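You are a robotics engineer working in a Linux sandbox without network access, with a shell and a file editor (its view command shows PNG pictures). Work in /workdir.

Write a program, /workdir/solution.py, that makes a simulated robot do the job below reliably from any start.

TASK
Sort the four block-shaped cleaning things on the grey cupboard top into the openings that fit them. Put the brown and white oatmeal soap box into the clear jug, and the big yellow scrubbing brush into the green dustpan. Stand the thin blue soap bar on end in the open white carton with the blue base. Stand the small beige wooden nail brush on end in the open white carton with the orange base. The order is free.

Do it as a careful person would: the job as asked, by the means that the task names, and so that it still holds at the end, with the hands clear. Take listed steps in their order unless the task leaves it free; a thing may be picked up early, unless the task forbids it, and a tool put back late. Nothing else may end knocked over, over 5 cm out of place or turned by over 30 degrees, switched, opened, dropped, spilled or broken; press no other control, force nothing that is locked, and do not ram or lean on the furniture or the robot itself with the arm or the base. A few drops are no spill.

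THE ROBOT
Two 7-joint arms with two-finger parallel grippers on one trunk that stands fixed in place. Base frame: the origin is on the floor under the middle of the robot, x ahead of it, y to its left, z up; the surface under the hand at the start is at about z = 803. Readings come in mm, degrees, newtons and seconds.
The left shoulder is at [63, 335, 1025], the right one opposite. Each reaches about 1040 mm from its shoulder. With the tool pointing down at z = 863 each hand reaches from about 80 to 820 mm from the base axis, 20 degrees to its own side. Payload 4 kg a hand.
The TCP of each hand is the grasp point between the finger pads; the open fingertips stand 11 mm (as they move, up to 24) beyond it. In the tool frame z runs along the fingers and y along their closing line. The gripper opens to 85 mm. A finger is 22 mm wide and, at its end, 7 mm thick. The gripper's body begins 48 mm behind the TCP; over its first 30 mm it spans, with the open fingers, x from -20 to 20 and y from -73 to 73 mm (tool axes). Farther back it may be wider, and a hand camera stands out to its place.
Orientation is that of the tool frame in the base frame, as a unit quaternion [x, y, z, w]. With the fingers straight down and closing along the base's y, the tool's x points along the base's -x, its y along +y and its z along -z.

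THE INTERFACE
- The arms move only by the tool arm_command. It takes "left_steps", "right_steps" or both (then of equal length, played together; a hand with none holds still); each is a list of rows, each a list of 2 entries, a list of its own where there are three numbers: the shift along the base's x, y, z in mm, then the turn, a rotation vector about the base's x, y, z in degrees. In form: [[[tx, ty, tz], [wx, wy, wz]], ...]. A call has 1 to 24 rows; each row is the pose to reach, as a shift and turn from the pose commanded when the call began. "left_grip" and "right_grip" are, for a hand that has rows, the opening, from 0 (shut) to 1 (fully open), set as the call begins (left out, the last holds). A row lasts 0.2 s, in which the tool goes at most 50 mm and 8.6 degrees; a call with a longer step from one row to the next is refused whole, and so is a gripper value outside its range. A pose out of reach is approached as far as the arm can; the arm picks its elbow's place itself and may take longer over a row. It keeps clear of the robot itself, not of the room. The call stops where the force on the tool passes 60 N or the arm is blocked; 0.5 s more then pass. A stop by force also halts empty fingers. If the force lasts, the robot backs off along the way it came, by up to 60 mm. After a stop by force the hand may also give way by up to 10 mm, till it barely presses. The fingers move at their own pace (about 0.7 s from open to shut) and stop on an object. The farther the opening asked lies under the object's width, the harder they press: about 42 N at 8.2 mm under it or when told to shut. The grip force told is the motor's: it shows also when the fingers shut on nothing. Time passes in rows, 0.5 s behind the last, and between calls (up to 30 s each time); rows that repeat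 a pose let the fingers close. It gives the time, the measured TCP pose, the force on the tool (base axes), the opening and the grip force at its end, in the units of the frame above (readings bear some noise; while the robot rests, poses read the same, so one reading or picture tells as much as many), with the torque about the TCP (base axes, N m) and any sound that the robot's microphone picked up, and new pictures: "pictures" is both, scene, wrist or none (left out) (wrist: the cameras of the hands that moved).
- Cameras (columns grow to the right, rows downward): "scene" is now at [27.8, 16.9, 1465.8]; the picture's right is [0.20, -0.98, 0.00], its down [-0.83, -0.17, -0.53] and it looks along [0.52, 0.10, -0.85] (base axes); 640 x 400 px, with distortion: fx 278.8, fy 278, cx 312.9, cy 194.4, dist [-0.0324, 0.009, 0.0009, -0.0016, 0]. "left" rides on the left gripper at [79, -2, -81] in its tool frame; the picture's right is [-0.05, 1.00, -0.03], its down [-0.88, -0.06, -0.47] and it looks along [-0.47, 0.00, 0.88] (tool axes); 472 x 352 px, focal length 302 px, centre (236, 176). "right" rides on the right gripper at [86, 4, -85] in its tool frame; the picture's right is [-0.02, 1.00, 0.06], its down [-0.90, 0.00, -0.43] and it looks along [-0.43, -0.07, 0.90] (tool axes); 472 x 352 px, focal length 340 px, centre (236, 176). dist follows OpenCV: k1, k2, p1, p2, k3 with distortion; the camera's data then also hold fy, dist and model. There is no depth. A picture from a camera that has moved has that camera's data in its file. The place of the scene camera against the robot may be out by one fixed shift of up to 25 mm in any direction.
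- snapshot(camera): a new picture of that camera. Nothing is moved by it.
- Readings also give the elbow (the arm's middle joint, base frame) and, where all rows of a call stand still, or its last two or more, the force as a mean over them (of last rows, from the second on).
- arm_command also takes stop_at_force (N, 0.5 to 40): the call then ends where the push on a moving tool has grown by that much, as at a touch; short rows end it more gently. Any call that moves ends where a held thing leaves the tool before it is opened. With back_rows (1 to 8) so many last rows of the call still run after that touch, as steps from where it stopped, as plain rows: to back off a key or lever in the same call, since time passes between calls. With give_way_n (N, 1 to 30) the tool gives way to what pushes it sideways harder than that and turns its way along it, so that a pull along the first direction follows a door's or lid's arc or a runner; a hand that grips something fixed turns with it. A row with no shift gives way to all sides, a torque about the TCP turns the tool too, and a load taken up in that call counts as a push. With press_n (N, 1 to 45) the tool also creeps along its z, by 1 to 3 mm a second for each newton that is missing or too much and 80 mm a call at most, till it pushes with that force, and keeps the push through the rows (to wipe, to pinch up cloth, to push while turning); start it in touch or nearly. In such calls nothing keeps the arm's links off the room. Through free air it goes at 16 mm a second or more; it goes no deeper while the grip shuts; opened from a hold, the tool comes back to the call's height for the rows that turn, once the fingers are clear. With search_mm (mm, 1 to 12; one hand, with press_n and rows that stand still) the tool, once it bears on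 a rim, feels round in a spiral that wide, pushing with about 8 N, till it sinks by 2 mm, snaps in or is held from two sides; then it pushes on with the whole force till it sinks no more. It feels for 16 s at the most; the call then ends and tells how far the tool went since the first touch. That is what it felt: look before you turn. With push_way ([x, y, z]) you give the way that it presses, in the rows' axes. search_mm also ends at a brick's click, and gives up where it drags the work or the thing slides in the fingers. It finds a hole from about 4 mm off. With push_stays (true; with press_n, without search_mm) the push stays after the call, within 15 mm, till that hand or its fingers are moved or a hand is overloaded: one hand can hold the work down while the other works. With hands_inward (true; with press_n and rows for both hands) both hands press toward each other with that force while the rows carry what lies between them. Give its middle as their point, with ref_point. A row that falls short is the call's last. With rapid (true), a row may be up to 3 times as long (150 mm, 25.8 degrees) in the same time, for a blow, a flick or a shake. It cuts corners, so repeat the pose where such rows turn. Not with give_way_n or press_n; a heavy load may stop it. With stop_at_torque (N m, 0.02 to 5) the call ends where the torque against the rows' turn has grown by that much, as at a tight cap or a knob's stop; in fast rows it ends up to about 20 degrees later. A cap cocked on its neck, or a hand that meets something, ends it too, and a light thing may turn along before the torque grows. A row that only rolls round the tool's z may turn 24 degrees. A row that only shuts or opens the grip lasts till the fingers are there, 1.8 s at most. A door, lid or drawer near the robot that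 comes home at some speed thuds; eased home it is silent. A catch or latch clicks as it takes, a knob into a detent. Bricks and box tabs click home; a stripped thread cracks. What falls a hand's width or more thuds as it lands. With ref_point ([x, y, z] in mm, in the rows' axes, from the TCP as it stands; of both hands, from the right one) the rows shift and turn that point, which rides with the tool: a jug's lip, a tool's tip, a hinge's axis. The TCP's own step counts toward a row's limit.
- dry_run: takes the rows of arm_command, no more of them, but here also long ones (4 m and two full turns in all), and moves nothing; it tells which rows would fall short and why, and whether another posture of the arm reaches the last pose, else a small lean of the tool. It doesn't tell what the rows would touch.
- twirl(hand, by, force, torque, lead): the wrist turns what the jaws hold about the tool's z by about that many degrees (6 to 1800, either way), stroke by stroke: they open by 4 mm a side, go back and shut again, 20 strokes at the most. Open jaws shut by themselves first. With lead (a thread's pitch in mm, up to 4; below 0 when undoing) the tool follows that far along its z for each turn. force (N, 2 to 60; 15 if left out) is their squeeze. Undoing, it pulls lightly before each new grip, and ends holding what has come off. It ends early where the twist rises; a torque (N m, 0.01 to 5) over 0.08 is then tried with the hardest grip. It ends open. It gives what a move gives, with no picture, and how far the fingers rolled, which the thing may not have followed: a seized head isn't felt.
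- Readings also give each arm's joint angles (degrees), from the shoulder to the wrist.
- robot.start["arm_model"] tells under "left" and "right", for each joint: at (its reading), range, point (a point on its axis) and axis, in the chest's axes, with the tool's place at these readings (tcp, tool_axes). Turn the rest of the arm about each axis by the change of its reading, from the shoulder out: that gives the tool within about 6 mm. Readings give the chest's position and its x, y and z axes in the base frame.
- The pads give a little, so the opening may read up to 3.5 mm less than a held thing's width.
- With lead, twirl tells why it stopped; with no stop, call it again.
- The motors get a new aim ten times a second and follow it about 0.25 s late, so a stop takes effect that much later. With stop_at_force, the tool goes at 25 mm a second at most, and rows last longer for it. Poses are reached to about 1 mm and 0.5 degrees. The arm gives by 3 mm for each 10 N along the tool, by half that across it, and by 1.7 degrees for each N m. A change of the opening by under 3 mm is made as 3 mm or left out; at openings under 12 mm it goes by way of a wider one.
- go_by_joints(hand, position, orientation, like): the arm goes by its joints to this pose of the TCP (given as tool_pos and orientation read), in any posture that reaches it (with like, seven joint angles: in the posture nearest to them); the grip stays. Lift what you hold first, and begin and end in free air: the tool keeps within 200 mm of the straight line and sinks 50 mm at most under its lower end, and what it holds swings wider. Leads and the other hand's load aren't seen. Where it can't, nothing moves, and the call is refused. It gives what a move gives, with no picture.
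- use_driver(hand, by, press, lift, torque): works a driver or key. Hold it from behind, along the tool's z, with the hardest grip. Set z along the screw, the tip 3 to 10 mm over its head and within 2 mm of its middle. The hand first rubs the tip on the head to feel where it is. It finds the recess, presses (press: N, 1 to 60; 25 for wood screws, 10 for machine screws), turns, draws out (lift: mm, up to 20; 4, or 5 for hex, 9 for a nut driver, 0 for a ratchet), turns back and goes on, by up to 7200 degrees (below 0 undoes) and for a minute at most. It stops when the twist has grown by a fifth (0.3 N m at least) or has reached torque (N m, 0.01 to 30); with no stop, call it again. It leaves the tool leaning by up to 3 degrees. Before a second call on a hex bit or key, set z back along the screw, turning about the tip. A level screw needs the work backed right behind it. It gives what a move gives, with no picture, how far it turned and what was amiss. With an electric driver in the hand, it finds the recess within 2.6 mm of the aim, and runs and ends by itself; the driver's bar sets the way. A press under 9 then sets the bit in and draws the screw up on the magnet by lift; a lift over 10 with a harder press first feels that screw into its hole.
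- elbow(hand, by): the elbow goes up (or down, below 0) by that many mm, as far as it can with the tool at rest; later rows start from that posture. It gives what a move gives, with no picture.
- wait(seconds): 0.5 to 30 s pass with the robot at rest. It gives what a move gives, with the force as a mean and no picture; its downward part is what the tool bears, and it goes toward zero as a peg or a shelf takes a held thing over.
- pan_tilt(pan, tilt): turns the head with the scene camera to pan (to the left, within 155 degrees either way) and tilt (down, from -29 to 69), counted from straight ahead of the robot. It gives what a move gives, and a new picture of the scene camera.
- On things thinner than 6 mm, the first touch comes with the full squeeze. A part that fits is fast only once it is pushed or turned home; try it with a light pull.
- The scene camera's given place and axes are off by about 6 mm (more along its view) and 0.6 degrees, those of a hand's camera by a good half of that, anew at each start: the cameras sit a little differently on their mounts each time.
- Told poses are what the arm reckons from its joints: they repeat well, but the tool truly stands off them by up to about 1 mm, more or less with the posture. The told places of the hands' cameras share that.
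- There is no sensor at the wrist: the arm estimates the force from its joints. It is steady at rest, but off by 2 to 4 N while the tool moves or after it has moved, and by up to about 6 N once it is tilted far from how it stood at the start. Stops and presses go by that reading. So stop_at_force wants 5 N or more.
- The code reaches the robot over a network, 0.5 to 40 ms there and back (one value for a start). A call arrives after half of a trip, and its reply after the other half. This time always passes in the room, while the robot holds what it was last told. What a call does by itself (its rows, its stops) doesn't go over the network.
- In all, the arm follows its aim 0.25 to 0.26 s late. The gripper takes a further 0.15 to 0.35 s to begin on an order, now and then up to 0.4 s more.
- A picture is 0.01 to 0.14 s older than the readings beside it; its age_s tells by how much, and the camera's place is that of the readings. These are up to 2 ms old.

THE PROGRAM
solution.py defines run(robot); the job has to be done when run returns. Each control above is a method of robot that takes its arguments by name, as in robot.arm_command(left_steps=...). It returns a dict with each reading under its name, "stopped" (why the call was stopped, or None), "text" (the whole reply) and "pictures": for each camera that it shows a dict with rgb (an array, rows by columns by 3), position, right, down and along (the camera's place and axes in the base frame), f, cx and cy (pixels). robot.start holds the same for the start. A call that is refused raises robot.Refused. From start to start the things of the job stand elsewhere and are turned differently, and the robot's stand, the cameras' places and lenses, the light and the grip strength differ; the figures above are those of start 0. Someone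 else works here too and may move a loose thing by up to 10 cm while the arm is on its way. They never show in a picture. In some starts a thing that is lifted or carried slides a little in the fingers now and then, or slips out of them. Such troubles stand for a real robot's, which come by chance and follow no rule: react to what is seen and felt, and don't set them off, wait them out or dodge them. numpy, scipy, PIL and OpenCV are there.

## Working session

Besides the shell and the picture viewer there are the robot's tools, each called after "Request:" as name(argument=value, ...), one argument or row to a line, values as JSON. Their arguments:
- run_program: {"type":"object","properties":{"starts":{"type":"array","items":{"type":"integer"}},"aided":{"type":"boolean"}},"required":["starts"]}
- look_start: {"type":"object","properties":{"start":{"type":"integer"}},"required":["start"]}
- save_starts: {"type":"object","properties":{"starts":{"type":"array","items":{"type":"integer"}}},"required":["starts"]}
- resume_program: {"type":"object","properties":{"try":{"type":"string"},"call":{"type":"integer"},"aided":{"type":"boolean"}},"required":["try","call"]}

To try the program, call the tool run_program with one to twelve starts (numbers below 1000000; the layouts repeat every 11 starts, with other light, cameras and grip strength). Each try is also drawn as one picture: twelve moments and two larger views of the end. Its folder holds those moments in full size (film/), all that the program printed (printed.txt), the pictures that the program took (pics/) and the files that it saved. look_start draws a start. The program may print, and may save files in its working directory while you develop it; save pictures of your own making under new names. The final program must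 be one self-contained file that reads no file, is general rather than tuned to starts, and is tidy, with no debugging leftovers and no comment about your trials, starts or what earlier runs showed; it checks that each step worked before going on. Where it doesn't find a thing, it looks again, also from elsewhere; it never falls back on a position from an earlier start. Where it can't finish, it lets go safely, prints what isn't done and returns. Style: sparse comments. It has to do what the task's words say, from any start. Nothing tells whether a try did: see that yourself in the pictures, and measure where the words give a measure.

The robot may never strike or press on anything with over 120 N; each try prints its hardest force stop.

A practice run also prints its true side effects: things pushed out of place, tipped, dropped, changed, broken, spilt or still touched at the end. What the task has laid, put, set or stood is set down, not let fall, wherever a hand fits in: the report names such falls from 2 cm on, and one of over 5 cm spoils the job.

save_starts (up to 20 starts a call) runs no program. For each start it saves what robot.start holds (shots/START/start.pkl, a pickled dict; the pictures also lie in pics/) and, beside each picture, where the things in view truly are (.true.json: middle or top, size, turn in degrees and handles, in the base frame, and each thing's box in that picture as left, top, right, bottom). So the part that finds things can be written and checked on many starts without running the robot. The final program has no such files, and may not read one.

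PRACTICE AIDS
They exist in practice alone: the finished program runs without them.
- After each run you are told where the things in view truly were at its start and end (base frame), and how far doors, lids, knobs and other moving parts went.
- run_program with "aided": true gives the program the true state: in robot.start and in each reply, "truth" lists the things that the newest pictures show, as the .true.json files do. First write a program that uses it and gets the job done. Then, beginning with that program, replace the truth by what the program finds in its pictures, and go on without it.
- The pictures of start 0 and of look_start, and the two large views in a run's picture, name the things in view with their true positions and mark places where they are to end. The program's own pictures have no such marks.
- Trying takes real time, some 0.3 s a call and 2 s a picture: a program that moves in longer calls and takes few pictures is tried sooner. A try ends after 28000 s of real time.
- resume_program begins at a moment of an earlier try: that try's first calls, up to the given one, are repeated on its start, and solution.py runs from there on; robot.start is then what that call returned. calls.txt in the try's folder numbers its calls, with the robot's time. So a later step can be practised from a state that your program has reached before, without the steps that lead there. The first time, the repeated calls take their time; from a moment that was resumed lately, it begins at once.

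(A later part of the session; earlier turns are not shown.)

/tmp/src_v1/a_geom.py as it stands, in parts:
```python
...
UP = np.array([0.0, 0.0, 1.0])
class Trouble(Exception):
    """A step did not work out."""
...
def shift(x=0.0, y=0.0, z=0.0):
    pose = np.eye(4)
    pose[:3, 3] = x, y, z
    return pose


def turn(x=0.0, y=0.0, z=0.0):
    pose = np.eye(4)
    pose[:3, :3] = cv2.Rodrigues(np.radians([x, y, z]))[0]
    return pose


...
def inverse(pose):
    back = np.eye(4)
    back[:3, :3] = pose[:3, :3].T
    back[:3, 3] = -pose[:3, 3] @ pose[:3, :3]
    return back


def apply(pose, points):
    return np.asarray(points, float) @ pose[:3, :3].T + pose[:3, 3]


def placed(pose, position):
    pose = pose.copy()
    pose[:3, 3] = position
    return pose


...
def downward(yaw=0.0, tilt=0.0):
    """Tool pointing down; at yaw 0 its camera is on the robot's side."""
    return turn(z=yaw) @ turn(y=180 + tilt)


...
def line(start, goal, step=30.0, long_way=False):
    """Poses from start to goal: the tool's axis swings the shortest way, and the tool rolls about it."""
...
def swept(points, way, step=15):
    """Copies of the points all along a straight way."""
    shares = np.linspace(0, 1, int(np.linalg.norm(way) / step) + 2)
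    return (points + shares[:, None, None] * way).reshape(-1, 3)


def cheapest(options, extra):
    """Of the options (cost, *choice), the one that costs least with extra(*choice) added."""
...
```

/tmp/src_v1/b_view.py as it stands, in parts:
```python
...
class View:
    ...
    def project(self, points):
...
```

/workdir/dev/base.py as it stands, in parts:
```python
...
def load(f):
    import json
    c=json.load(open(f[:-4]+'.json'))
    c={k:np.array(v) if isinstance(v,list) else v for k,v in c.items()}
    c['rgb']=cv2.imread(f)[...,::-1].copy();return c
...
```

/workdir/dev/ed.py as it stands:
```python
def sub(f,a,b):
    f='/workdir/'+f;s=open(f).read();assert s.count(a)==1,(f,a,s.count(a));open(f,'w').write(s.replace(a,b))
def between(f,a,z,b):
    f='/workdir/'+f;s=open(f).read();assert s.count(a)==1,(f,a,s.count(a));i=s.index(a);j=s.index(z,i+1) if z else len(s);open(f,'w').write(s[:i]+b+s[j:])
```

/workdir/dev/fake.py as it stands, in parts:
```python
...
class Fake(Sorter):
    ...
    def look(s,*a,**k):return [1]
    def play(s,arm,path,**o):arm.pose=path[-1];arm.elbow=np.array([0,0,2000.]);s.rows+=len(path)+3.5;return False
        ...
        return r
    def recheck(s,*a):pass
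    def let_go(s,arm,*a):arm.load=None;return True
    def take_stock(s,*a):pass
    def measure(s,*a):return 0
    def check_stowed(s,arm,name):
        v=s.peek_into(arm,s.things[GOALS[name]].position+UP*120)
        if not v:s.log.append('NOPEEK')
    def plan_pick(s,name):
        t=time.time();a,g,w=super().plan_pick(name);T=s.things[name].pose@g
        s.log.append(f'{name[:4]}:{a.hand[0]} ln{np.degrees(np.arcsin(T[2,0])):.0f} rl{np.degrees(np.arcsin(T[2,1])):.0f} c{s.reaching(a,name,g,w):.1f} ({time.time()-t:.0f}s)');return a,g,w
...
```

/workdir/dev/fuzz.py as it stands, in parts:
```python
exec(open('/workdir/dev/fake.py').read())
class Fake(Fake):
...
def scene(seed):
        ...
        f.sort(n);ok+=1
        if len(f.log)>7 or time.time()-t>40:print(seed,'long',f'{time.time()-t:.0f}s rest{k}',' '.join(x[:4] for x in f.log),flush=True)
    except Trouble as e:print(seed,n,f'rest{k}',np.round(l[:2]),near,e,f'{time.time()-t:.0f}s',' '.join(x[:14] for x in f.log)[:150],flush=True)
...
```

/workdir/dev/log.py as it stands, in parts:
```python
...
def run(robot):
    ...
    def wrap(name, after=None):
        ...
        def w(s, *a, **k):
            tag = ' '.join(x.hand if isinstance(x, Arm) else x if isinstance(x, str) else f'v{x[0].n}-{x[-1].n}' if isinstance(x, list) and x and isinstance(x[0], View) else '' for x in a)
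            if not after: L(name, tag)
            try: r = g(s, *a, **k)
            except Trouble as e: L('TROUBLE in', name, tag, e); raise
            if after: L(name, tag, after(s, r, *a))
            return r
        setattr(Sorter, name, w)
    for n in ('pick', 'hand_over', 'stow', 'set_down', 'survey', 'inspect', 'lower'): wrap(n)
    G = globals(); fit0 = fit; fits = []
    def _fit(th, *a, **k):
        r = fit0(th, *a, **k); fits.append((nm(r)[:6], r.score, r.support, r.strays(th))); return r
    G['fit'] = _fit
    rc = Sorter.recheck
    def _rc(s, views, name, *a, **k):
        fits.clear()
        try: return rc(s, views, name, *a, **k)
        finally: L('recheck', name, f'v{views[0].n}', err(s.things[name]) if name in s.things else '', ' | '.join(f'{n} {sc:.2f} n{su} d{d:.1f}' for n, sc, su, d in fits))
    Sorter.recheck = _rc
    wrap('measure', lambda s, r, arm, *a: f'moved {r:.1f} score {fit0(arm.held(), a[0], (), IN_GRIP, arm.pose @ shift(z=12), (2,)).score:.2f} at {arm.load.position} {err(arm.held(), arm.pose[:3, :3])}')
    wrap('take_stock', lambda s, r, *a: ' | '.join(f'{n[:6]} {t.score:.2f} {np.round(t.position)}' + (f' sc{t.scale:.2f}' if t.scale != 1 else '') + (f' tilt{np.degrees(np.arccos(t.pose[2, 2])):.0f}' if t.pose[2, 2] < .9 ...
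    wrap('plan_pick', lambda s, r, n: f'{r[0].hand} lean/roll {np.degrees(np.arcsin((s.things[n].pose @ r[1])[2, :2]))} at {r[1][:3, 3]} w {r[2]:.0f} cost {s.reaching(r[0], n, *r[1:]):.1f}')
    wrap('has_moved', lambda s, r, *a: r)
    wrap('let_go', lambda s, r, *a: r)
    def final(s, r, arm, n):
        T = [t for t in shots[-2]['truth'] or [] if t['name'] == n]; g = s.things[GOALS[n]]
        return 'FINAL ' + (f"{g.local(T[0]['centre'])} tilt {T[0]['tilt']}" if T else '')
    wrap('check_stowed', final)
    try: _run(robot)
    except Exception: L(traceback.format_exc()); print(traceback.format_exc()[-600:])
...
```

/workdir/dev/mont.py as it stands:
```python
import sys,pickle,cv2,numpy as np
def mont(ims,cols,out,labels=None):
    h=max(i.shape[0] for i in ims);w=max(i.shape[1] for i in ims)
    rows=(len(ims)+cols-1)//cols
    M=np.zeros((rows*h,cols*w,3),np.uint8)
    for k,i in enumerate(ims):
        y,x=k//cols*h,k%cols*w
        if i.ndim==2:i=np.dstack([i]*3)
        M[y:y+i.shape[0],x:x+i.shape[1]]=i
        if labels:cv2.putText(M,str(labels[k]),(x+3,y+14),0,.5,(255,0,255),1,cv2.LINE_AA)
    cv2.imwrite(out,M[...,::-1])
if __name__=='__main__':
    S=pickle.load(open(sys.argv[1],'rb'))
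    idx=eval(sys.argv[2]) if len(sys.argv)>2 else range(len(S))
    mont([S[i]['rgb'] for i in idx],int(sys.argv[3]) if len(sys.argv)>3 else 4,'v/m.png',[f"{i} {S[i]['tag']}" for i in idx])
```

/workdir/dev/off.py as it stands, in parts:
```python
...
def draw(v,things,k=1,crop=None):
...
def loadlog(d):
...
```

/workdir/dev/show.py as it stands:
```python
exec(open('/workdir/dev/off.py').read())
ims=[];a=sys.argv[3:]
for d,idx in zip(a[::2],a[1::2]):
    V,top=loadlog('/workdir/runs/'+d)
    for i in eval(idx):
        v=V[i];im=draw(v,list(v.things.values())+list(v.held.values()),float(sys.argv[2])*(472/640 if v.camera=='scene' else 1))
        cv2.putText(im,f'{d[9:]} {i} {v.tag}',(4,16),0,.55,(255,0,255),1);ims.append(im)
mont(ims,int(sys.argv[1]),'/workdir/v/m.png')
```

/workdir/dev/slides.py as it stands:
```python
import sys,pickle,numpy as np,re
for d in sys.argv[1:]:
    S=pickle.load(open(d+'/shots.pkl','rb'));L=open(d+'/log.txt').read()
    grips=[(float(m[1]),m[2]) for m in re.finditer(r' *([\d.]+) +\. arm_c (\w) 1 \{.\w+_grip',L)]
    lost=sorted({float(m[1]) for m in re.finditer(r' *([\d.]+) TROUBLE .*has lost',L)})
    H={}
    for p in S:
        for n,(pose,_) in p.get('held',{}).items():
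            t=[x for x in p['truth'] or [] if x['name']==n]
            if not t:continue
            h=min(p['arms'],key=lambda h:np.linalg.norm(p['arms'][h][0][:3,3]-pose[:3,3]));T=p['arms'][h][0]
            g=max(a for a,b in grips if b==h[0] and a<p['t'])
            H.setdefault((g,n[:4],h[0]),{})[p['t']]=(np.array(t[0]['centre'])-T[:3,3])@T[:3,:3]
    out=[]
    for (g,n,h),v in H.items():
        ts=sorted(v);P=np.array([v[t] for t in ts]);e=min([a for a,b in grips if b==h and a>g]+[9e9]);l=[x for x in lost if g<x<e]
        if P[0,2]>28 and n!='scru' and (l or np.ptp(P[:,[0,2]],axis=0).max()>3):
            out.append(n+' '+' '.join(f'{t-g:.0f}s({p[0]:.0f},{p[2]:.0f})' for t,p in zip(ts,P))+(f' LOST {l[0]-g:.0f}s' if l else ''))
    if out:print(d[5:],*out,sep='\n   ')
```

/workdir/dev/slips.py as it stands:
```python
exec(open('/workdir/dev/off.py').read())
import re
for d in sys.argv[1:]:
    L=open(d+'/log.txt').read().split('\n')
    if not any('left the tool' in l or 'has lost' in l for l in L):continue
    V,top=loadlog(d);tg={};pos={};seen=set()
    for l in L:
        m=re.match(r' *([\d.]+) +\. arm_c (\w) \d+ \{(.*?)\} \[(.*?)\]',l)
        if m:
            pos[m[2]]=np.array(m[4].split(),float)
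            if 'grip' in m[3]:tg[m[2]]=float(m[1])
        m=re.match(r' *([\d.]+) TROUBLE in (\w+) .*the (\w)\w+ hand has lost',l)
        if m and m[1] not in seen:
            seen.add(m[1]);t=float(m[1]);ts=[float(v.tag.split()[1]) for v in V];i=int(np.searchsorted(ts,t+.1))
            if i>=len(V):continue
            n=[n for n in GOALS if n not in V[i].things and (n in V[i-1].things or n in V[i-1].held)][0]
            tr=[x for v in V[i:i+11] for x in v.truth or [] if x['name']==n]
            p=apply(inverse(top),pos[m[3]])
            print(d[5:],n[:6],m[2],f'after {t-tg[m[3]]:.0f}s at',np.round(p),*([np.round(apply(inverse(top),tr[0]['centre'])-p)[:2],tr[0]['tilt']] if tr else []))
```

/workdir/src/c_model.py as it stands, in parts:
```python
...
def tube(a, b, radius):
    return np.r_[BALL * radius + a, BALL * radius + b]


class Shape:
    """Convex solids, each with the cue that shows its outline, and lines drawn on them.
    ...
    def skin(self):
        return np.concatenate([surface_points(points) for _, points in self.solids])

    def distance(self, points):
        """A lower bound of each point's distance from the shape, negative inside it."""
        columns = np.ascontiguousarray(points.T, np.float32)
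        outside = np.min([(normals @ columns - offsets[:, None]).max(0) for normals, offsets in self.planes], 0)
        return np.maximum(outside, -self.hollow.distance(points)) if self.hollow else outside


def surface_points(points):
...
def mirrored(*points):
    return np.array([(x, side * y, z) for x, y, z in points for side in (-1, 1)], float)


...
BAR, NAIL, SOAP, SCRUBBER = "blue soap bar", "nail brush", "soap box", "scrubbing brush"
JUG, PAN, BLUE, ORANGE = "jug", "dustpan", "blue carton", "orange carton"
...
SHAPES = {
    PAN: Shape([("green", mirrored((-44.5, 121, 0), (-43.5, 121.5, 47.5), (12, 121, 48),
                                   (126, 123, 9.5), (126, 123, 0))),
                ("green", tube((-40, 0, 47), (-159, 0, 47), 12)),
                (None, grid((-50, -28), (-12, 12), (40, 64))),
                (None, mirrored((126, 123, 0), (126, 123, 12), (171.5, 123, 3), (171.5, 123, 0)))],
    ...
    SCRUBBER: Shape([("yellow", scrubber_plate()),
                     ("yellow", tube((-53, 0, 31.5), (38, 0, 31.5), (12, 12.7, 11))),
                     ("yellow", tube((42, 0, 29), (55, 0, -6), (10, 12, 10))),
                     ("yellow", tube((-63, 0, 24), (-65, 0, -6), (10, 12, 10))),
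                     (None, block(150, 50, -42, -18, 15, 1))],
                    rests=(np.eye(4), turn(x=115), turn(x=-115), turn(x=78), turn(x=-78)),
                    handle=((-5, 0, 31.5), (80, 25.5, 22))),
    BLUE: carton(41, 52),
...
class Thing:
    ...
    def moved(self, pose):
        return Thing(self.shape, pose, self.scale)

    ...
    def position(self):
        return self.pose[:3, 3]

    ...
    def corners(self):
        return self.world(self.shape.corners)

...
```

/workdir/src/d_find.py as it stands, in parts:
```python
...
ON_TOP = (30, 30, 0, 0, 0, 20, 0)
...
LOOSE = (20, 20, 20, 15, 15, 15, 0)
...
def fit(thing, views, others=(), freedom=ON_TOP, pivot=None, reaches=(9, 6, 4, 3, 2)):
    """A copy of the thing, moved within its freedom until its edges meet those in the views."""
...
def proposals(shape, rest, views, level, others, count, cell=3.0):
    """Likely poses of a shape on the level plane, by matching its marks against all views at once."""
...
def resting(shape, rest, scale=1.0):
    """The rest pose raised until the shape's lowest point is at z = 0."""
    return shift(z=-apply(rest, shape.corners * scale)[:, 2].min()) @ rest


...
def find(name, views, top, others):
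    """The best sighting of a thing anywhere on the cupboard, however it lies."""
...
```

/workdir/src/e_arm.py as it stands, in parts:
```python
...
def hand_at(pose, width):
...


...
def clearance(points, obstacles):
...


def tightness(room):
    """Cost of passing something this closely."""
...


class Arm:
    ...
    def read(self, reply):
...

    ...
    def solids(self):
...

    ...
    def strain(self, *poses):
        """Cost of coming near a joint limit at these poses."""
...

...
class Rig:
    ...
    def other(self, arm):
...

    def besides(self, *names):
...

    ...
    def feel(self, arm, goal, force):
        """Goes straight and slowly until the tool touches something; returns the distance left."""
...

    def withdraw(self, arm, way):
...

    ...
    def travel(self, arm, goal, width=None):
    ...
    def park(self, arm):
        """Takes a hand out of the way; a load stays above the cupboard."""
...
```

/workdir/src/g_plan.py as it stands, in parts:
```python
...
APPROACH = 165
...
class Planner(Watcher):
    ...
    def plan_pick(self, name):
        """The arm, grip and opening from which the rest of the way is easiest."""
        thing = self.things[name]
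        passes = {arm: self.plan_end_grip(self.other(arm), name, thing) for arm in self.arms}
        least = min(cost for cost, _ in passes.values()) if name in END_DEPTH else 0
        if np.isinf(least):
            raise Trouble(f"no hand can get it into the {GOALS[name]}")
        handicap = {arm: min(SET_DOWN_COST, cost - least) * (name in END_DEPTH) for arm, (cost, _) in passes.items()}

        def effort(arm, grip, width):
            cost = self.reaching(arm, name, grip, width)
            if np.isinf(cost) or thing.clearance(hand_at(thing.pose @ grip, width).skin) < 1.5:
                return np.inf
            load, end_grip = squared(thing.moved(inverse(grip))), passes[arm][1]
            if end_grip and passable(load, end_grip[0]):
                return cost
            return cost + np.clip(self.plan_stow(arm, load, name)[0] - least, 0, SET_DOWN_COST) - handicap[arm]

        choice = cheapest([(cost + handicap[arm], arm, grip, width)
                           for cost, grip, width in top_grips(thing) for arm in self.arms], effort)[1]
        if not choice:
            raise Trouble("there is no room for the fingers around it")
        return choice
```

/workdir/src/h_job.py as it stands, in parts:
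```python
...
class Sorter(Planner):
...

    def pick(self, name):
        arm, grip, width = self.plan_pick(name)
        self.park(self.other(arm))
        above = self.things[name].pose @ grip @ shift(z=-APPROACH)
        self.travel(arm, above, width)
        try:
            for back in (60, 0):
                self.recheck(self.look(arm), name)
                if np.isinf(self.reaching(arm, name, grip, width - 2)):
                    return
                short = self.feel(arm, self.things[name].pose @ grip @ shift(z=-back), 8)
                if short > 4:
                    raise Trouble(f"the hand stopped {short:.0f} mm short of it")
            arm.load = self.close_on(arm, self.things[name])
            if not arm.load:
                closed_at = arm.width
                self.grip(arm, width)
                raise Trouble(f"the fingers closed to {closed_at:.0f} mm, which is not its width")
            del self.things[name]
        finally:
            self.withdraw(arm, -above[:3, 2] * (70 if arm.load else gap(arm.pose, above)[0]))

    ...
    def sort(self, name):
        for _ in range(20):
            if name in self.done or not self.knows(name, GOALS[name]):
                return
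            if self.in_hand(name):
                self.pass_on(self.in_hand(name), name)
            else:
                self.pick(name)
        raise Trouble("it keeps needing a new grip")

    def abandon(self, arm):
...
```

```bash
cd /workdir; export OMP_NUM_THREADS=1 OPENBLAS_NUM_THREADS=1; ./sm 019 | cut -c1-150 | grep -v "no room"; python dev/slips.py runs/019_*; python dev/slides.py runs/019_*; ./lg 019_start43 90 300 | cut -c1-100; python dev/show.py 4 0.8 019_start43 "range(16,24)"
```

```text
== 019_start16 scru [41.7 -2.4 46.8] 0;soap [-0.5 -9.4 51.8] 90;nail [ 2.3 -1.5 51.8] 83;blue [ 1.3 -1.1 33.8] 90;
 176.4 measure left v24-26 moved 6.2 score 0.37 at [1.1 1.1 0.9] err[-2.8 2.2 -2.1] tilt 45/47
 197.9 measure right v27-29 moved 11.6 score 0.43 at [17.7 2.4 49.1] err[ 2.3 1.7 -2.5] tilt 134/133
 229.3 measure right v32-34 moved 6.9 score 0.57 at [13.4 1.8 50.3] err[-0.9 1.2 -1.9] tilt 135/134
 240.0 TROUBLE in stow right soap box the right hand has lost what it held
 324.3 TROUBLE in pick soap box the jug does not show where it was
 425.3 measure left v65-67 moved 14.8 score 0.33 at [ 6.8 -0.5 35.7] err[ 4. -1.5 -8.6] tilt 16/16
 451.9 measure right v68-70 moved 11.0 score 0.53 at [ 3.3 1.2 38.8] err[-0.4 1. -2.2] tilt 136/135
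 466.9 measure right v71-73 moved 10.5 score 0.38 at [ 9.1 1.6 44.2] err[ 4. 0.9 -4.1] tilt 2/2
 486.6 measure left v74-76 moved 9.6 score 0.41 at [-0.3 2. 45.5] err[-4. 2.3 0.1] tilt 44/44
 606.1 measure right v95-97 moved 19.0 score 0.56 at [ 9. 2.4 52.9] err[-0.9 2.3 -2.7] tilt 45/46
 682.9 measure right v108-110 moved 10.2 score 0.48 at [ 3.7 0. 24.6] err[-0.2 1.2 0.5] tilt 35/33
 703.2 measure left v111-113 moved 6.2 score 0.56 at [-1.2 -0.1 33.2] err[-2.7 0.9 -1. ] tilt 135/135
== 019_start36 scru [40.8 0.4 45.2] 0;soap [ 0.7 -3.5 49.2] 90;nail [-8.3 -3.9 49.2] 85;blue [-0.2 -1.5 31.2] 90;
 144.8 TROUBLE in pick soap box the right hand has lost what it held
 225.7 TROUBLE in pick soap box the soap box does not show where it was
 417.7 measure left v70-72 moved 8.2 score 0.57 at [ 0.6 -0.1 15. ] err[-2.3 0.4 1.6] tilt 44/46
== 019_start41 scru [40. -0.1 45.4] 0;soap [ 2.3 -0.7 49.4] 90;nail [ 1.4 0.6 50.4] 90;blue [ 3.4 -5.5 31.4] 90;
 293.5 measure right v43-45 moved 8.2 score 0.81 at [ 6.3 -0.2 50. ] err[ 1.1 -0.9 0.1] tilt 135/135
== 019_start43 soap [ 5.8 -7.5 51. ] 90;nail [ 2.1 5.8 51. ] 84;blue [ 2.4 -0.1 33. ] 90;
 100.7 TROUBLE in stow left scrubbing brush the left hand has lost what it held
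 560.8 measure left v85-87 moved 6.9 score 0.57 at [-7.8 0.6 29.3] err[0.6 1. 1.4] tilt 26/26
== 019_start45 scru [41.8 -0.1 45.5] 0;soap [-2.5 1.4 49.5] 90;nail [-0.6 -2.9 50.5] 90;blue [-5.1 6.5 31.5] 90;
== 019_start46 scru [41.8 -1.1 44.6] 0;soap [-7.7 -0.7 49.6] 90;nail [-0.2 6.7 49.6] 84;blue [-0.6 0.4 31.6] 90;
 100.0 TROUBLE in pick scrubbing brush the left hand has lost what it held
 189.8 measure left v31-32 moved 12.1 score 0.59 at [-6.4 0.2 43.2] err[0.1 0.1 1. ] tilt 1/3
 459.6 TROUBLE in inspect right the right hand has lost what it held
== 019_start47 scru [40.6 0.8 47.6] 0;soap [ 2.5 -8.7 51.6] 90;nail [ 7.9 -4.5 51.6] 90;blue [-3.6 -1.7 33.6] 90;
 285.0 measure left v43-45 moved 6.4 score 0.61 at [-0.1 -0.3 10.1] err[-1.8 0.1 1.3] tilt 22/23
 372.1 measure right v59-61 moved 6.0 score 0.58 at [ 2.3 -0.2 16. ] err[ 0.3 -0.2 -1.4] tilt 46/40
== 019_start48 scru [41.5 -0.7 46.2] 0;soap [ 1.3 -2.5 50.2] 90;nail [ 0.8 -3.4 51.2] 90;blue [-0.2 -0.5 32.2] 90;
 139.9 TROUBLE in pick soap box the soap box does not show where it was
== 019_start49 scru [40.6 -1.1 45.8] 0;soap [ 0.6 -5. 50.8] 90;nail [ 3.2 -1.8 50.8] 90;
 101.8 measure left v16-17 moved 8.5 score 0.75 at [-5.2 -0.4 40.9] err[-0.6 -0.8 2.5] tilt 0/2
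 253.8 TROUBLE in pick nail brush the nail brush does not show where it was
 476.1 TROUBLE in stow left blue soap bar the left hand has lost what it held
== 019_start50 scru [42.5 -0.4 45.1] 0;soap [ 0.7 -2.6 49.1] 90;nail [ 1.4 -6.9 49.1] 83;blue [-0.2 -4.7 31.1] 90;
 157.4 measure left v24-26 moved 13.9 score 0.52 at [-1. 0.3 16.2] err[0. 0.3 0.7] tilt 46/47
 300.5 measure left v48-50 moved 6.2 score 0.78 at [ 0.7 0.1 52.5] err[ 0.2 0.4 -0.1] tilt 135/135
 326.5 measure left v53-55 moved 8.8 score 0.76 at [-2.1 -0.2 58.7] err[-0.5 -0.3 -0.1] tilt 134/134
019_start16 soap b stow after 57s at [-17. -44. 303.] [32. 86.] 90
019_start36 soap b pick after 2s at [-138.  -12.   91.] [-1.  0.] 0
019_start43 scrubb stow after 4s at [-52. 168. 180.] [-66.  38.] 104
019_start46 scrubb pick after 2s at [-116.  148.  141.] [-16.   5.] 0
019_start46 blue s inspect after 7s at [  13. -267.  126.] [ -8. -57.] 0
019_start49 blue s stow after 27s at [ -19. -243.  212.] [ 68. -37.] 180
019_start16
   soap 14s(15,52) 15s(15,52) 32s(13,52) 45s(14,52) 46s(14,52) LOST 57s
   soap 18s(4,41) 19s(4,41) 34s(5,48)
   nail 8s(15,49) 9s(15,49) 25s(13,50) 38s(10,56) 39s(10,56) 53s(8,55) 58s(9,60)
019_start43
   soap 8s(21,46) 9s(21,46) 25s(19,49) 29s(20,49)
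   nail 14s(0,45) 15s(0,45) 31s(-2,48) 36s(-1,47)
019_start49
   soap 14s(10,49) 15s(10,49) 30s(10,49) 35s(10,52)
   blue 14s(5,37) 15s(5,37) LOST 27s
019_start50
   nail 13s(3,50) 14s(3,50) 28s(0,53) 39s(0,53) 40s(0,53) 54s(-1,59) 65s(-2,59) 66s(-2,59) 82s(-1,59)
 92.4 recheck scrubbing brush v14 err[ 1.4 -0.9 -1. ] tilt 0/0 scrubb 0.68 n192 d0.3 | dustpa 0.60 n
 98.8 stow left scrubbing brush 
 100.7 TROUBLE in stow left scrubbing brush the left hand has lost what it held
 100.7 survey scrubbing brush dustpan
 154.4 take_stock v16-26 dustpa 0.51 [564. 278. 792.] | blue c 0.55 [ 506. -175. 792.] | orange 0.64
 219.1 take_stock v16-37 dustpa 0.50 [564. 278. 792.] | blue c 0.55 [ 507. -175. 792.] | orange 0.59
 296.5 take_stock v16-48 dustpa 0.50 [564. 278. 792.] | blue c 0.56 [ 506. -175. 792.] | orange 0.60
 296.5 set_down scrubbing brush
 296.5 pick soap box
 296.5 plan_pick soap box left lean/roll [0. 0.] at [0. 0. 4.1] w 80 cost 0.0
```

View /workdir/v/m.png

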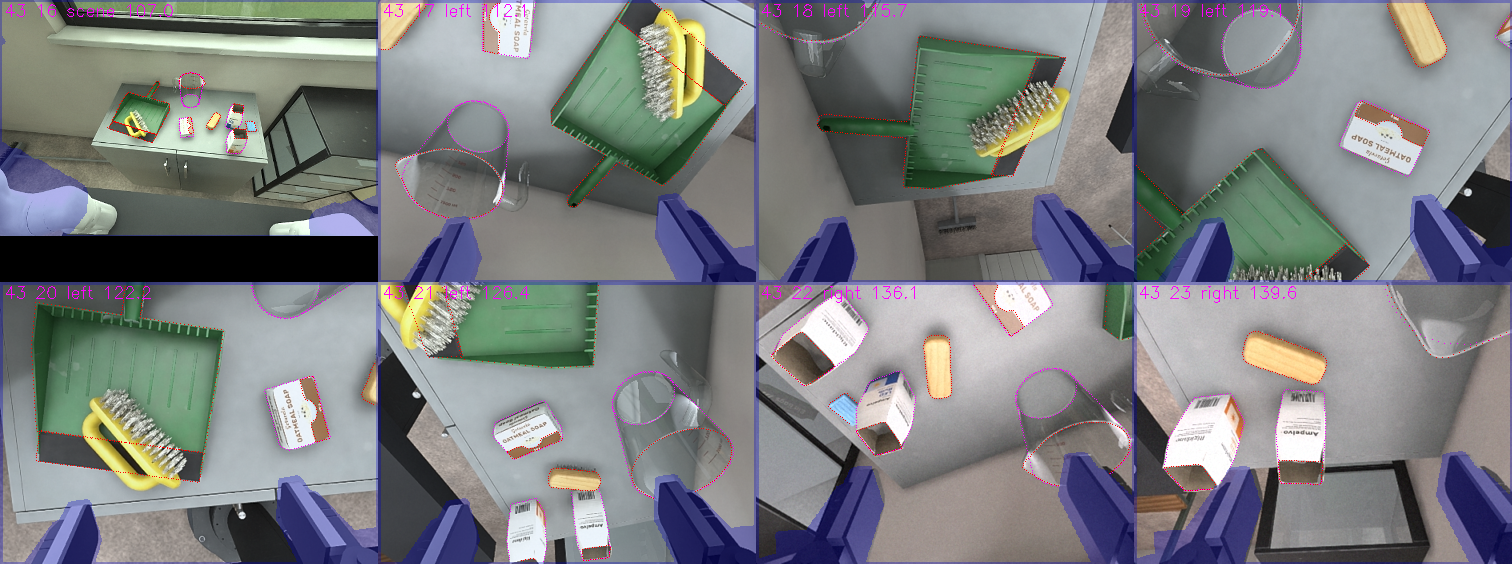

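```bash
cd /workdir && export OMP_NUM_THREADS=1 OPENBLAS_NUM_THREADS=1; cat > t32.py <<'E'
exec(open('/workdir/dev/off.py').read())
V,top=loadlog('runs/019_start43');v=V[16:27];T=V[27].things;O=list(T.values());sh=SHAPES[SCRUBBER]
print([ (t['centre'],t['tilt'],t['foot_top_z']) for t in v[0].truth if t['name']==SCRUBBER],top[2,3])
for k,rest in enumerate(sh.rests):
    for pose in proposals(sh,resting(sh,rest),v,top,O,2):
        t=fit(Thing(sh,pose),v,O);u=fit(t,v,O,LOOSE)
        print(k,t.position,round(t.score,2),round(T[PAN].clearance(t.skin),1),round(t.clearance(T[PAN].skin),1),'|',u.position,round(u.score,2),round(np.degrees(np.arccos(u.pose[2,2]))),round(T[PAN].clearance(u.skin),1),round(u.clearance(T[PAN].skin),1),round(u.corners[:,2].min()-top[2,3],1))
E
python t32.py
```

```text
[([433.0, 290.0, 826.0], 104, [777.0, 875.0])] 791.9747322090161
0 [438.1 307.9 834. ] 0.2 -5.4 -10.8 | [439.4 307.6 833.7] 0.22 6 -5.1 -10.7 -5.3
0 [508.3 201.6 834. ] 0.01 -8.2 -5.7 | [504.6 221.4 824.2] 0.02 4 -7.9 -11.5 -13.1
1 [436.7 285.5 818. ] 0.2 -4.6 -11.1 | [437.3 284.5 824.8] 0.29 120 -3.9 -10.1 0.5
1 [430.6 304.9 818. ] 0.2 -4.4 -9.3 | [431.4 304.6 814.2] 0.28 123 -4.3 -11.3 -10.6
2 [447.  267.4 818. ] 0.1 -3.7 -6.5 | [449.  271.1 825.9] 0.22 100 -2.6 -8.1 4.1
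2 [447.9 311.8 818. ] 0.18 -4.6 -11.8 | [443.8 315.1 812.7] 0.24 124 -4.0 -9.8 -12.9
3 [454.1 298.8 826.5] 0.18 -4.9 -11.5 | [454.  301.5 820.3] 0.21 78 -4.2 -10.2 -10.3
3 [450.8 274.7 826.5] 0.13 -4.3 -9.6 | [450.2 278.  828.5] 0.14 81 -3.3 -8.4 2.1
4 [442.4 290.2 826.5] 0.18 -4.0 -9.3 | [442.5 291.5 821.6] 0.23 73 -3.6 -11.6 -10.8
4 [442.5 311.1 826.5] 0.13 -5.0 -9.4 | [439.4 309.3 817.8] 0.18 82 -3.9 -10.1 -11.0
```

```bash
cd /workdir && export OMP_NUM_THREADS=1 OPENBLAS_NUM_THREADS=1; cat > /tmp/e.py <<'E'
exec(open('/workdir/dev/ed.py').read())
sub('src/c_model.py','turn(x=115), turn(x=-115)','turn(x=105), turn(x=-105)')
sub('src/c_model.py','''        return np.concatenate([surface_points(points) for _, points in self.solids])
''','''        spots = np.concatenate([surface_points(points) for _, points in self.solids])
        return spots[self.distance(spots) < 1]
''')
E
python /tmp/e.py; python t32.py; cat > t33.py <<'E'
exec(open('/workdir/dev/off.py').read())
ims=[]
for d in ('019_start43','018_start41'):
    V,top=loadlog('runs/'+d);v=V[16:27];T=V[27].things;T.pop(SCRUBBER,0);O=list(T.values())
    t=find(SCRUBBER,v,top,O);print(t.score,t.position,np.degrees(np.arccos(t.pose[2,2])),t.corners[:,2].min()-top[2,3],[ (t['centre'],t['tilt']) for t in v[0].truth if t['name']==SCRUBBER])
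    for w in (v[1],v[4],v[5]):
        im=draw(w,[t],2.0);c=np.clip(w.project(t.position)*2,(190,190),(944-190,704-190)).astype(int);ims.append(im[c[1]-190:c[1]+190,c[0]-190:c[0]+190].copy())
mont(ims,3,'/workdir/v/m.png')
E
python t33.py
```

```text
[([433.0, 290.0, 826.0], 104, [777.0, 875.0])] 791.9747322090161
0 [438.1 307.9 834. ] 0.2 -5.4 -10.1 | [439.4 307.6 833.7] 0.22 6 -5.1 -10.7 -5.3
0 [508.3 201.6 834. ] 0.01 -8.2 -1.5 | [504.6 221.4 824.2] 0.02 4 -7.9 4.9 -13.1
1 [432.5 291.6 820.8] 0.35 -3.7 -5.2 | [433.8 290.  825.7] 0.48 102 -3.0 -3.3 5.6
1 [454.9 294.6 820.8] 0.12 -3.1 -5.8 | [453.8 297.4 818.6] 0.15 105 -3.9 -3.8 -8.6
2 [445.3 272.9 820.8] 0.14 -5.0 -5.6 | [448.9 271.2 825.6] 0.22 100 -2.8 -1.9 3.6
2 [449.9 306.4 820.8] 0.19 -4.0 -3.2 | [448.4 303.2 819.7] 0.26 100 -3.8 -4.4 -4.8
3 [454.1 298.8 826.5] 0.18 -4.9 -6.9 | [454.  301.5 820.3] 0.21 78 -4.2 -10.2 -10.3
3 [450.8 274.7 826.5] 0.13 -4.3 -6.9 | [450.2 278.  828.5] 0.14 81 -3.3 -3.2 2.1
4 [442.4 290.2 826.5] 0.18 -4.0 -6.7 | [442.5 291.5 821.6] 0.23 73 -3.6 -11.6 -10.8
4 [442.5 311.1 826.5] 0.13 -5.0 -6.8 | [439.4 309.3 817.8] 0.18 82 -3.9 -10.1 -11.0
0.4865523353262463 [433.8 290.1 825.7] 101.8978805985268 5.547429844982503 [([433.0, 290.0, 826.0], 104)]
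0.5333976384740993 [383.4 170.3 825.1] 105.00000000000001 0.0 [([384.0, 171.0, 822.0], 106)]
```

View /workdir/v/m.png

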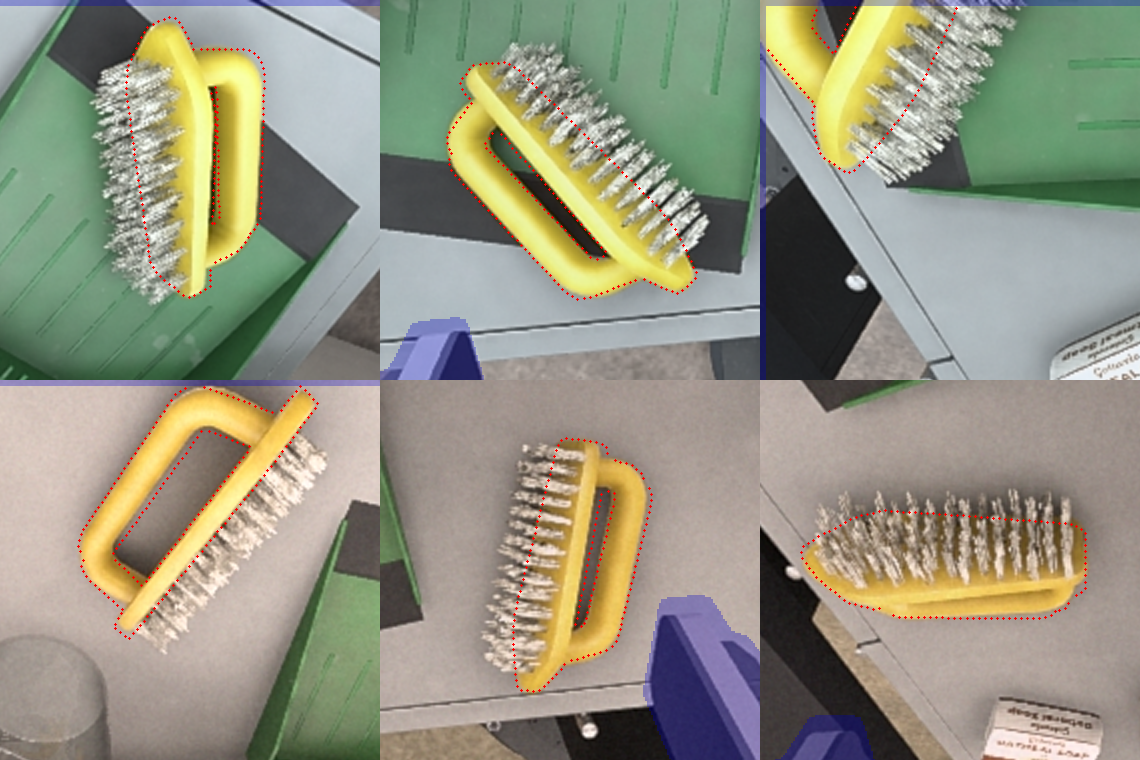

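```bash
cd /workdir && export OMP_NUM_THREADS=1 OPENBLAS_NUM_THREADS=1; cat > t34.py <<'E'
exec(open('/workdir/dev/off.py').read())
D=[]
for d,a in (('019_start43',16),('018_start41',16),('019_start45',1),('019_start47',1)):
    V,top=loadlog('runs/'+d);v=V[a:a+11];T=V[a+11].things;T.pop(SCRUBBER,0);O=list(T.values())
    D.append((find(SCRUBBER,v,top,O),v[:6],O))
def shape(p):
    half=[(81,3),(74,11),(55,27),(40,31.5),(0,29),(-74,23),(-81,17)]
    return Shape([("yellow",mirrored(*[(x,y+p['dw'],z) for x,y in half for z in (p['z0'],p['z1'])])),
     ("yellow",tube((p['hx0'],0,p['hz']),(p['hx1'],0,p['hz']),(12,p['hy'],p['ht']))),
     ("yellow",tube((p['a0'],0,29),(p['a1'],0,-6),(p['pr'],12,p['pr']))),
     ("yellow",tube((p['b0'],0,p['bz']),(p['b1'],0,-6),(p['pr'],12,p['pr'])))])
p=dict(dw=0,z0=-18,z1=-6,hx0=-53,hx1=38,hz=31.5,hy=12.7,ht=11,a0=42,a1=55,pr=10,b0=-63,bz=24,b1=-65)
def sc(p):
    s=shape(p);return [fit(Thing(s,t.pose),v,O,LOOSE if i<2 else ON_TOP,reaches=(3,2,2)).score for i,(t,v,O) in enumerate(D)]
b=sc(p);print(np.round(b,2).tolist());b=sum(b)
p.update(hz=33.5,ht=8.5,z1=-8,pr=8.5);b=sum(sc(p))
for st in (2,1,1,.5):
    for k in p:
        for s in (st,-st):
            q=dict(p);q[k]+=s;c=sum(sc(q))
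            if c>b:p,b=q,c;break
print(p,np.round(sc(p),2).tolist())
E
python t34.py; cat > /tmp/q.py <<'E'
import pickle,sys
for d in sys.argv[1:]:
    S=pickle.load(open(f'runs/{d}/shots.pkl','rb'));last=None
    for p in S:
        if p['cam']!='scene':continue
        c=[(t['centre'][:2],t['yaw']) for t in p['truth'] or [] if t['name']=='light bulb box']
        if c!=last and len(c)==2:print(d,p['t'],c);last=c
E
python /tmp/q.py 019_start47 019_start50;  ./lg 019_start47 318 342 a | sed -E 's/ q \[[^]]*\]//' | cut -c1-130
```

```text
[0.47, 0.64, 0.72, 0.64]
{'dw': 0, 'z0': -17.5, 'z1': -5.5, 'hx0': -56, 'hx1': 37.5, 'hz': 32.5, 'hy': 15.2, 'ht': 10.0, 'a0': 42.5, 'a1': 58, 'pr': 10.5, 'b0': -65, 'bz': 23.5, 'b1': -64.5} [0.5, 0.71, 0.78, 0.74]
019_start47 10.8 [([576.0, -148.0], 63.0), ([615.0, -64.0], -37.0)]
019_start47 338.6 [([576.0, -148.0], 63.0), ([612.0, -67.0], -37.0)]
019_start47 416.8 [([578.0, -146.0], 67.0), ([612.0, -67.0], -37.0)]
019_start50 10.9 [([660.0, -155.0], 57.0), ([398.0, -68.0], -5.0)]
019_start50 398.2 [([660.0, -155.0], 57.0), ([403.0, -68.0], -5.0)]
019_start50 494.2 [([662.0, -156.0], 56.0), ([403.0, -68.0], -5.0)]
 318.5 recheck orange carton v49 err[ 2. 1.9 -1.6] tilt 0/0 orange 0.54 n182 d2.6 | blue c 0.57 n271 d0.9 | blue s 0.61 n40 d0.9 |
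 318.5 has_moved v49-50 orange carton False
 318.5 lower right nail brush orange carton 
 319.5 . arm_c r 2 {'saf': 8} [ 617. -62. 1038.] w 34.1 F [-1. -2. 1.] 
 322.0 . arm_c r 10 {'saf': 6} [617. -64. 994.] w 34.1 F [-0. -0. 0.] 
 323.0 recheck orange carton v51 err[ 2.7 0.9 -1.6] tilt 0/0 orange 0.49 n148 d3.9 | blue c 0.52 n310 d1.0 | blue s 0.59 n26 d0.7 
 325.9 . arm_c r 11 {'saf': 6} [616. -64. 948.] w 34.1 F [-1. -0. 0.] 
 326.9 . arm_c r 1 {'right_grip': 0.54} [616. -63. 949.] w 46.0 F [-1. 0. 1.] 
 327.9 . arm_c r 2 {} [616. -63. 948.] w 46.0 F [-1. 0. 1.] 
 329.0 . arm_c r 1 {'right_grip': 0.28} [616. -64. 948.] w 24.0 F [-0. 0. 1.] 
 329.0 let_go right orange carton True
 330.9 . arm_c r 7 {} [616. -62. 995.] w 24.0 F [-1. -0. -0.] 
 332.4 . arm_c r 5 {} [ 617. -63. 1041.] w 24.0 F [-1. 0. 1.] 
 336.3 . arm_c r 17 {} [ 576. -88. 1044.] w 24.0 F [-2. 2. -0.] 
 337.6 . arm_c r 1 {'right_grip': 1.0} [ 576. -88. 1044.] w 85.1 F [-2. 2. -0.] 
 338.6 recheck orange carton v53 err[ 0.7 0.4 -1.6] tilt 0/0 orange 0.61 n243 d6.4 | blue c 0.58 n250 d0.8 | blue s 0.60 n47 d1.0 
 338.6 check_stowed right nail brush FINAL [ 7.9 -4.5 51.6] tilt 90
 338.6 pick blue soap bar
 338.6 plan_pick blue soap bar right lean/roll [0. 0.] at [ 0. 0. 18.6] w 61 cost 0.0
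```

```bash
cd /workdir && export OMP_NUM_THREADS=1 OPENBLAS_NUM_THREADS=1; cat > /tmp/e.py <<'E'
exec(open('/workdir/dev/ed.py').read())
M,P,J='src/c_model.py','src/g_plan.py','src/h_job.py'
sub(M,'tube((-53, 0, 31.5), (38, 0, 31.5), (12, 12.7, 11))','tube((-55, 0, 32.5), (38, 0, 32.5), (12, 14.5, 9.7))')
sub(M,'(55, 0, -6)','(57.5, 0, -6)')
sub(M,'(-63, 0, 24)','(-64.5, 0, 24)')
sub(M,'handle=((-5, 0, 31.5), (80, 25.5, 22))','handle=((-5, 0, 33), (80, 25.5, 19))')
sub(P,'''        choice = cheapest([(cost + handicap[arm], arm, grip, width)
                           for cost, grip, width in top_grips(thing) for arm in self.arms], effort)[1]
        if not choice:
            raise Trouble("there is no room for the fingers around it")
        return choice
''','''        return cheapest([(cost + handicap[arm], arm, grip, width)
                         for cost, grip, width in top_grips(thing) for arm in self.arms], effort)[1]

    def ways_out(self, name):
        """The best straight slides that bring a hemmed-in thing into the open: (cost, way)."""
        thing, obstacles = self.things[name], self.fixtures + self.besides(name)
        least, ways = min(2, clearance(thing.skin, obstacles) - 2), []
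        for yaw, length in itertools.product(range(0, 360, 15), (35, 60, 90)):
            way = apply(turn(z=yaw), (length, 0, 0))
            from_edge = -self.cupboard.clearance([thing.position + way - 200 * UP])
            if from_edge > 60 and clearance(swept(thing.skin, way), obstacles) > least:
                ways.append((length / 30 - clearance(swept(thing.skin + way, 120 * UP, 40), obstacles) / 4, way))
        return sorted(ways, key=lambda option: option[0])[:8]

    def plan_drag(self, name):
        """An arm, the pose of its shut fingers on top of a thing, and the way to slide it."""
        thing, ways, options = self.things[name], self.ways_out(name), []
        top = np.r_[thing.position[:2], thing.corners[:, 2].max()]
        for yaw, tilt, roll in itertools.product(range(0, 360, 20), (5, 20, 35, 50), range(0, 360, 90)):
            hand = hand_at(downward(yaw, tilt) @ turn(z=roll), 0)
            tip = hand.corners[hand.corners[:, 2] < hand.corners[:, 2].min() + 0.5].mean(0)
            options += [(cost + (tilt / 30) ** 2, arm, placed(hand.pose, top - tip), way)
                        for cost, way in ways for arm in self.arms]

        def effort(arm, pose, way):
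            back = -APPROACH * pose[:3, 2]
            cost = arm.strain(*(shift(*offset) @ pose for offset in (back, 0 * way, way, way + back)))
            skin, obstacles = hand_at(pose, 0).skin, self.fixtures + self.besides(name)
            if np.isinf(cost) or clearance(skin, obstacles + [self.cupboard]) < 1.5:
                return np.inf
            return cost + tightness(clearance(np.r_[swept(skin, way), swept(np.r_[skin, skin + way], back)], obstacles))

        return cheapest(options, effort)[1]
''')
sub(J,'''    def pick(self, name):
        arm, grip, width = self.plan_pick(name)
''','''    def drag(self, name, arm, pose, way):
        """Presses the shut fingers on a thing and slides it to where they fit around it."""
        print(f"{name}: sliding it into the open")
        self.park(self.other(arm))
        self.travel(arm, pose @ shift(z=-APPROACH), 0)
        self.recheck(self.look(arm), name)
        try:
            if self.feel(arm, pose @ shift(z=-2), 8) > 12:
                raise Trouble("the fingers do not get down to it")
            self.play(arm, [arm.pose] * 4 + line(arm.pose, shift(*way) @ arm.pose, 5), press_n=9, push_way=[0, 0, -1])
        finally:
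            self.withdraw(arm, -pose[:3, 2] * (APPROACH + (inverse(pose) @ arm.pose)[2, 3] - way @ pose[:3, 2]))
        self.survey(name)

    def pick(self, name, arm, grip, width):
''')
sub(J,'''            else:
                self.pick(name)
''','''            elif plan := self.plan_pick(name):
                self.pick(name, *plan)
            elif plan := self.plan_drag(name):
                self.drag(name, *plan)
            else:
                raise Trouble("there is no room for the fingers around it")
''')
sub('dev/log.py',"for n in ('pick', ","for n in ('pick', 'drag', ")
sub('dev/log.py',"wrap('plan_pick', lambda s, r, n: f'","wrap('plan_pick', lambda s, r, n: r and f'")
sub('dev/fake.py',"t=time.time();a,g,w=super().plan_pick(name);","t=time.time();r=super().plan_pick(name)\n        if not r:s.log.append(f'nopick{time.time()-t:.0f}s');return\n        a,g,w=r;")
sub('dev/fake.py',"    def recheck(s,*a):pass\n","""    def recheck(s,*a):pass
    def survey(s,*a):
        for a in s.arms:s.park(a)
    def drag(s,n,arm,pose,way):
        s.log.append(f'DRAG{np.linalg.norm(way):.0f}t{np.degrees(np.arccos(-pose[2,2])):.0f}');super().drag(n,arm,pose,way);s.things[n]=s.things[n].moved(shift(*way)@s.things[n].pose)
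""")
E
python /tmp/e.py; sed -i "s/if len(f.log)>7 or/if len(f.log)>7 or 'DRAG' in str(f.log) or/; s/' '.join(x\[:4\] for x in f.log)/' '.join(x[:10] for x in f.log)/" dev/fuzz.py; python build.py log; python dev/fuzz.py "[12,22,89]"; grep -n -E " 47[5-7]\.| 48[0-9]\." runs/019_start49/calls.txt | head -5 | cut -c1-150;  grep -n -E " 9[2-9]\.| 10[0-3]\." runs/018_start41/calls.txt | head | cut -c1-120; grep -E " (9[89]|10[0-7])\." runs/019_start43/calls.txt | head | cut -c1-120
```

```text
nail brush: sliding it into the open
nail brush: sliding it into the open
12 long 25s rest1 nopick5s DRAG35t35 nopick4s DRAG60t20 nail:l ln- M[-35 180  close1 >r ln-28 c
blue soap bar: sliding it into the open
22 long 13s rest0 nopick3s DRAG35t35 blue:l ln4 M[-35 -90  >r ln0 c4.
89 blue soap bar rest0 [-53. -72.] (5, 'jug') there is no room for the fingers around it 8s nopick3s
ok 2
263:263 476.1 s arm_command
264:264 481.6 s arm_command
265:265 483.1 s arm_command
266:266 484.8 s arm_command
267:267 485.8 s wait
50:50 92.0 s arm_command
51:51 93.8 s arm_command
52:52 96.8 s arm_command
53:53 99.9 s arm_command
54:54 101.4 s arm_command
55:55 102.4 s wait
56:56 102.4 s snapshot
51 98.8 s arm_command
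52 100.7 s arm_command
53 104.4 s arm_command
54 106.0 s arm_command
55 107.0 s wait
56 107.0 s snapshot
```

```bash
cd /workdir && export OMP_NUM_THREADS=1 OPENBLAS_NUM_THREADS=1; cat > t35.py <<'E'
import sys; seeds=eval(sys.argv[1]); sys.argv=['x']
exec(open('/workdir/dev/fuzz.py').read())
ims=[]
for seed in seeds:
    f,n,k,l=scene(seed);print(seed,n,[(round(c,1),np.round(w[:2]).tolist()) for c,w in f.ways_out(n)])
    im=np.full((450,560,3),255,np.uint8);px=lambda P:np.round(np.c_[280-P[:,1]*.6,520-P[:,0]*.6]).astype(np.int32)
    for key,t in list(f.things.items())+[('c',f.cupboard)]:
        for P in t.solids():cv2.polylines(im,[cv2.convexHull(px(P))],True,(255,0,0) if key==n else (0,0,0))
    ims.append(im)
mont(ims,3,'/workdir/v/m.png')
E
python t35.py "[89,12,22]"
```

```text
89 blue soap bar [(-7.0, [-64.0, 64.0]), (-7.0, [-78.0, 45.0]), (-7.0, [-90.0, 0.0]), (-7.0, [-87.0, -23.0]), (-7.0, [-78.0, -45.0]), (-7.0, [-64.0, -64.0]), (-7.0, [-45.0, -78.0]), (-7.0, [-23.0, -87.0])]
12 nail brush [(np.float32(-3.4), [87.0, 23.0]), (np.float32(-2.9), [25.0, 25.0]), (np.float32(-2.8), [-25.0, 25.0]), (np.float32(-2.6), [-30.0, 17.0]), (np.float32(-2.6), [-87.0, 23.0]), (np.float32(-2.5), [30.0, 17.0]), (np.float32(-2.4), [-58.0, 16.0]), (np.float32(-2.0), [-90.0, 0.0])]
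22 blue soap bar [(-8.8, [-30.0, -18.0]), (-8.8, [-25.0, -25.0]), (-8.8, [-18.0, -30.0]), (np.float32(-8.2), [-9.0, -34.0]), (-8.0, [-52.0, -30.0]), (-8.0, [-42.0, -42.0]), (-8.0, [-30.0, -52.0]), (-8.0, [-16.0, -58.0])]
```

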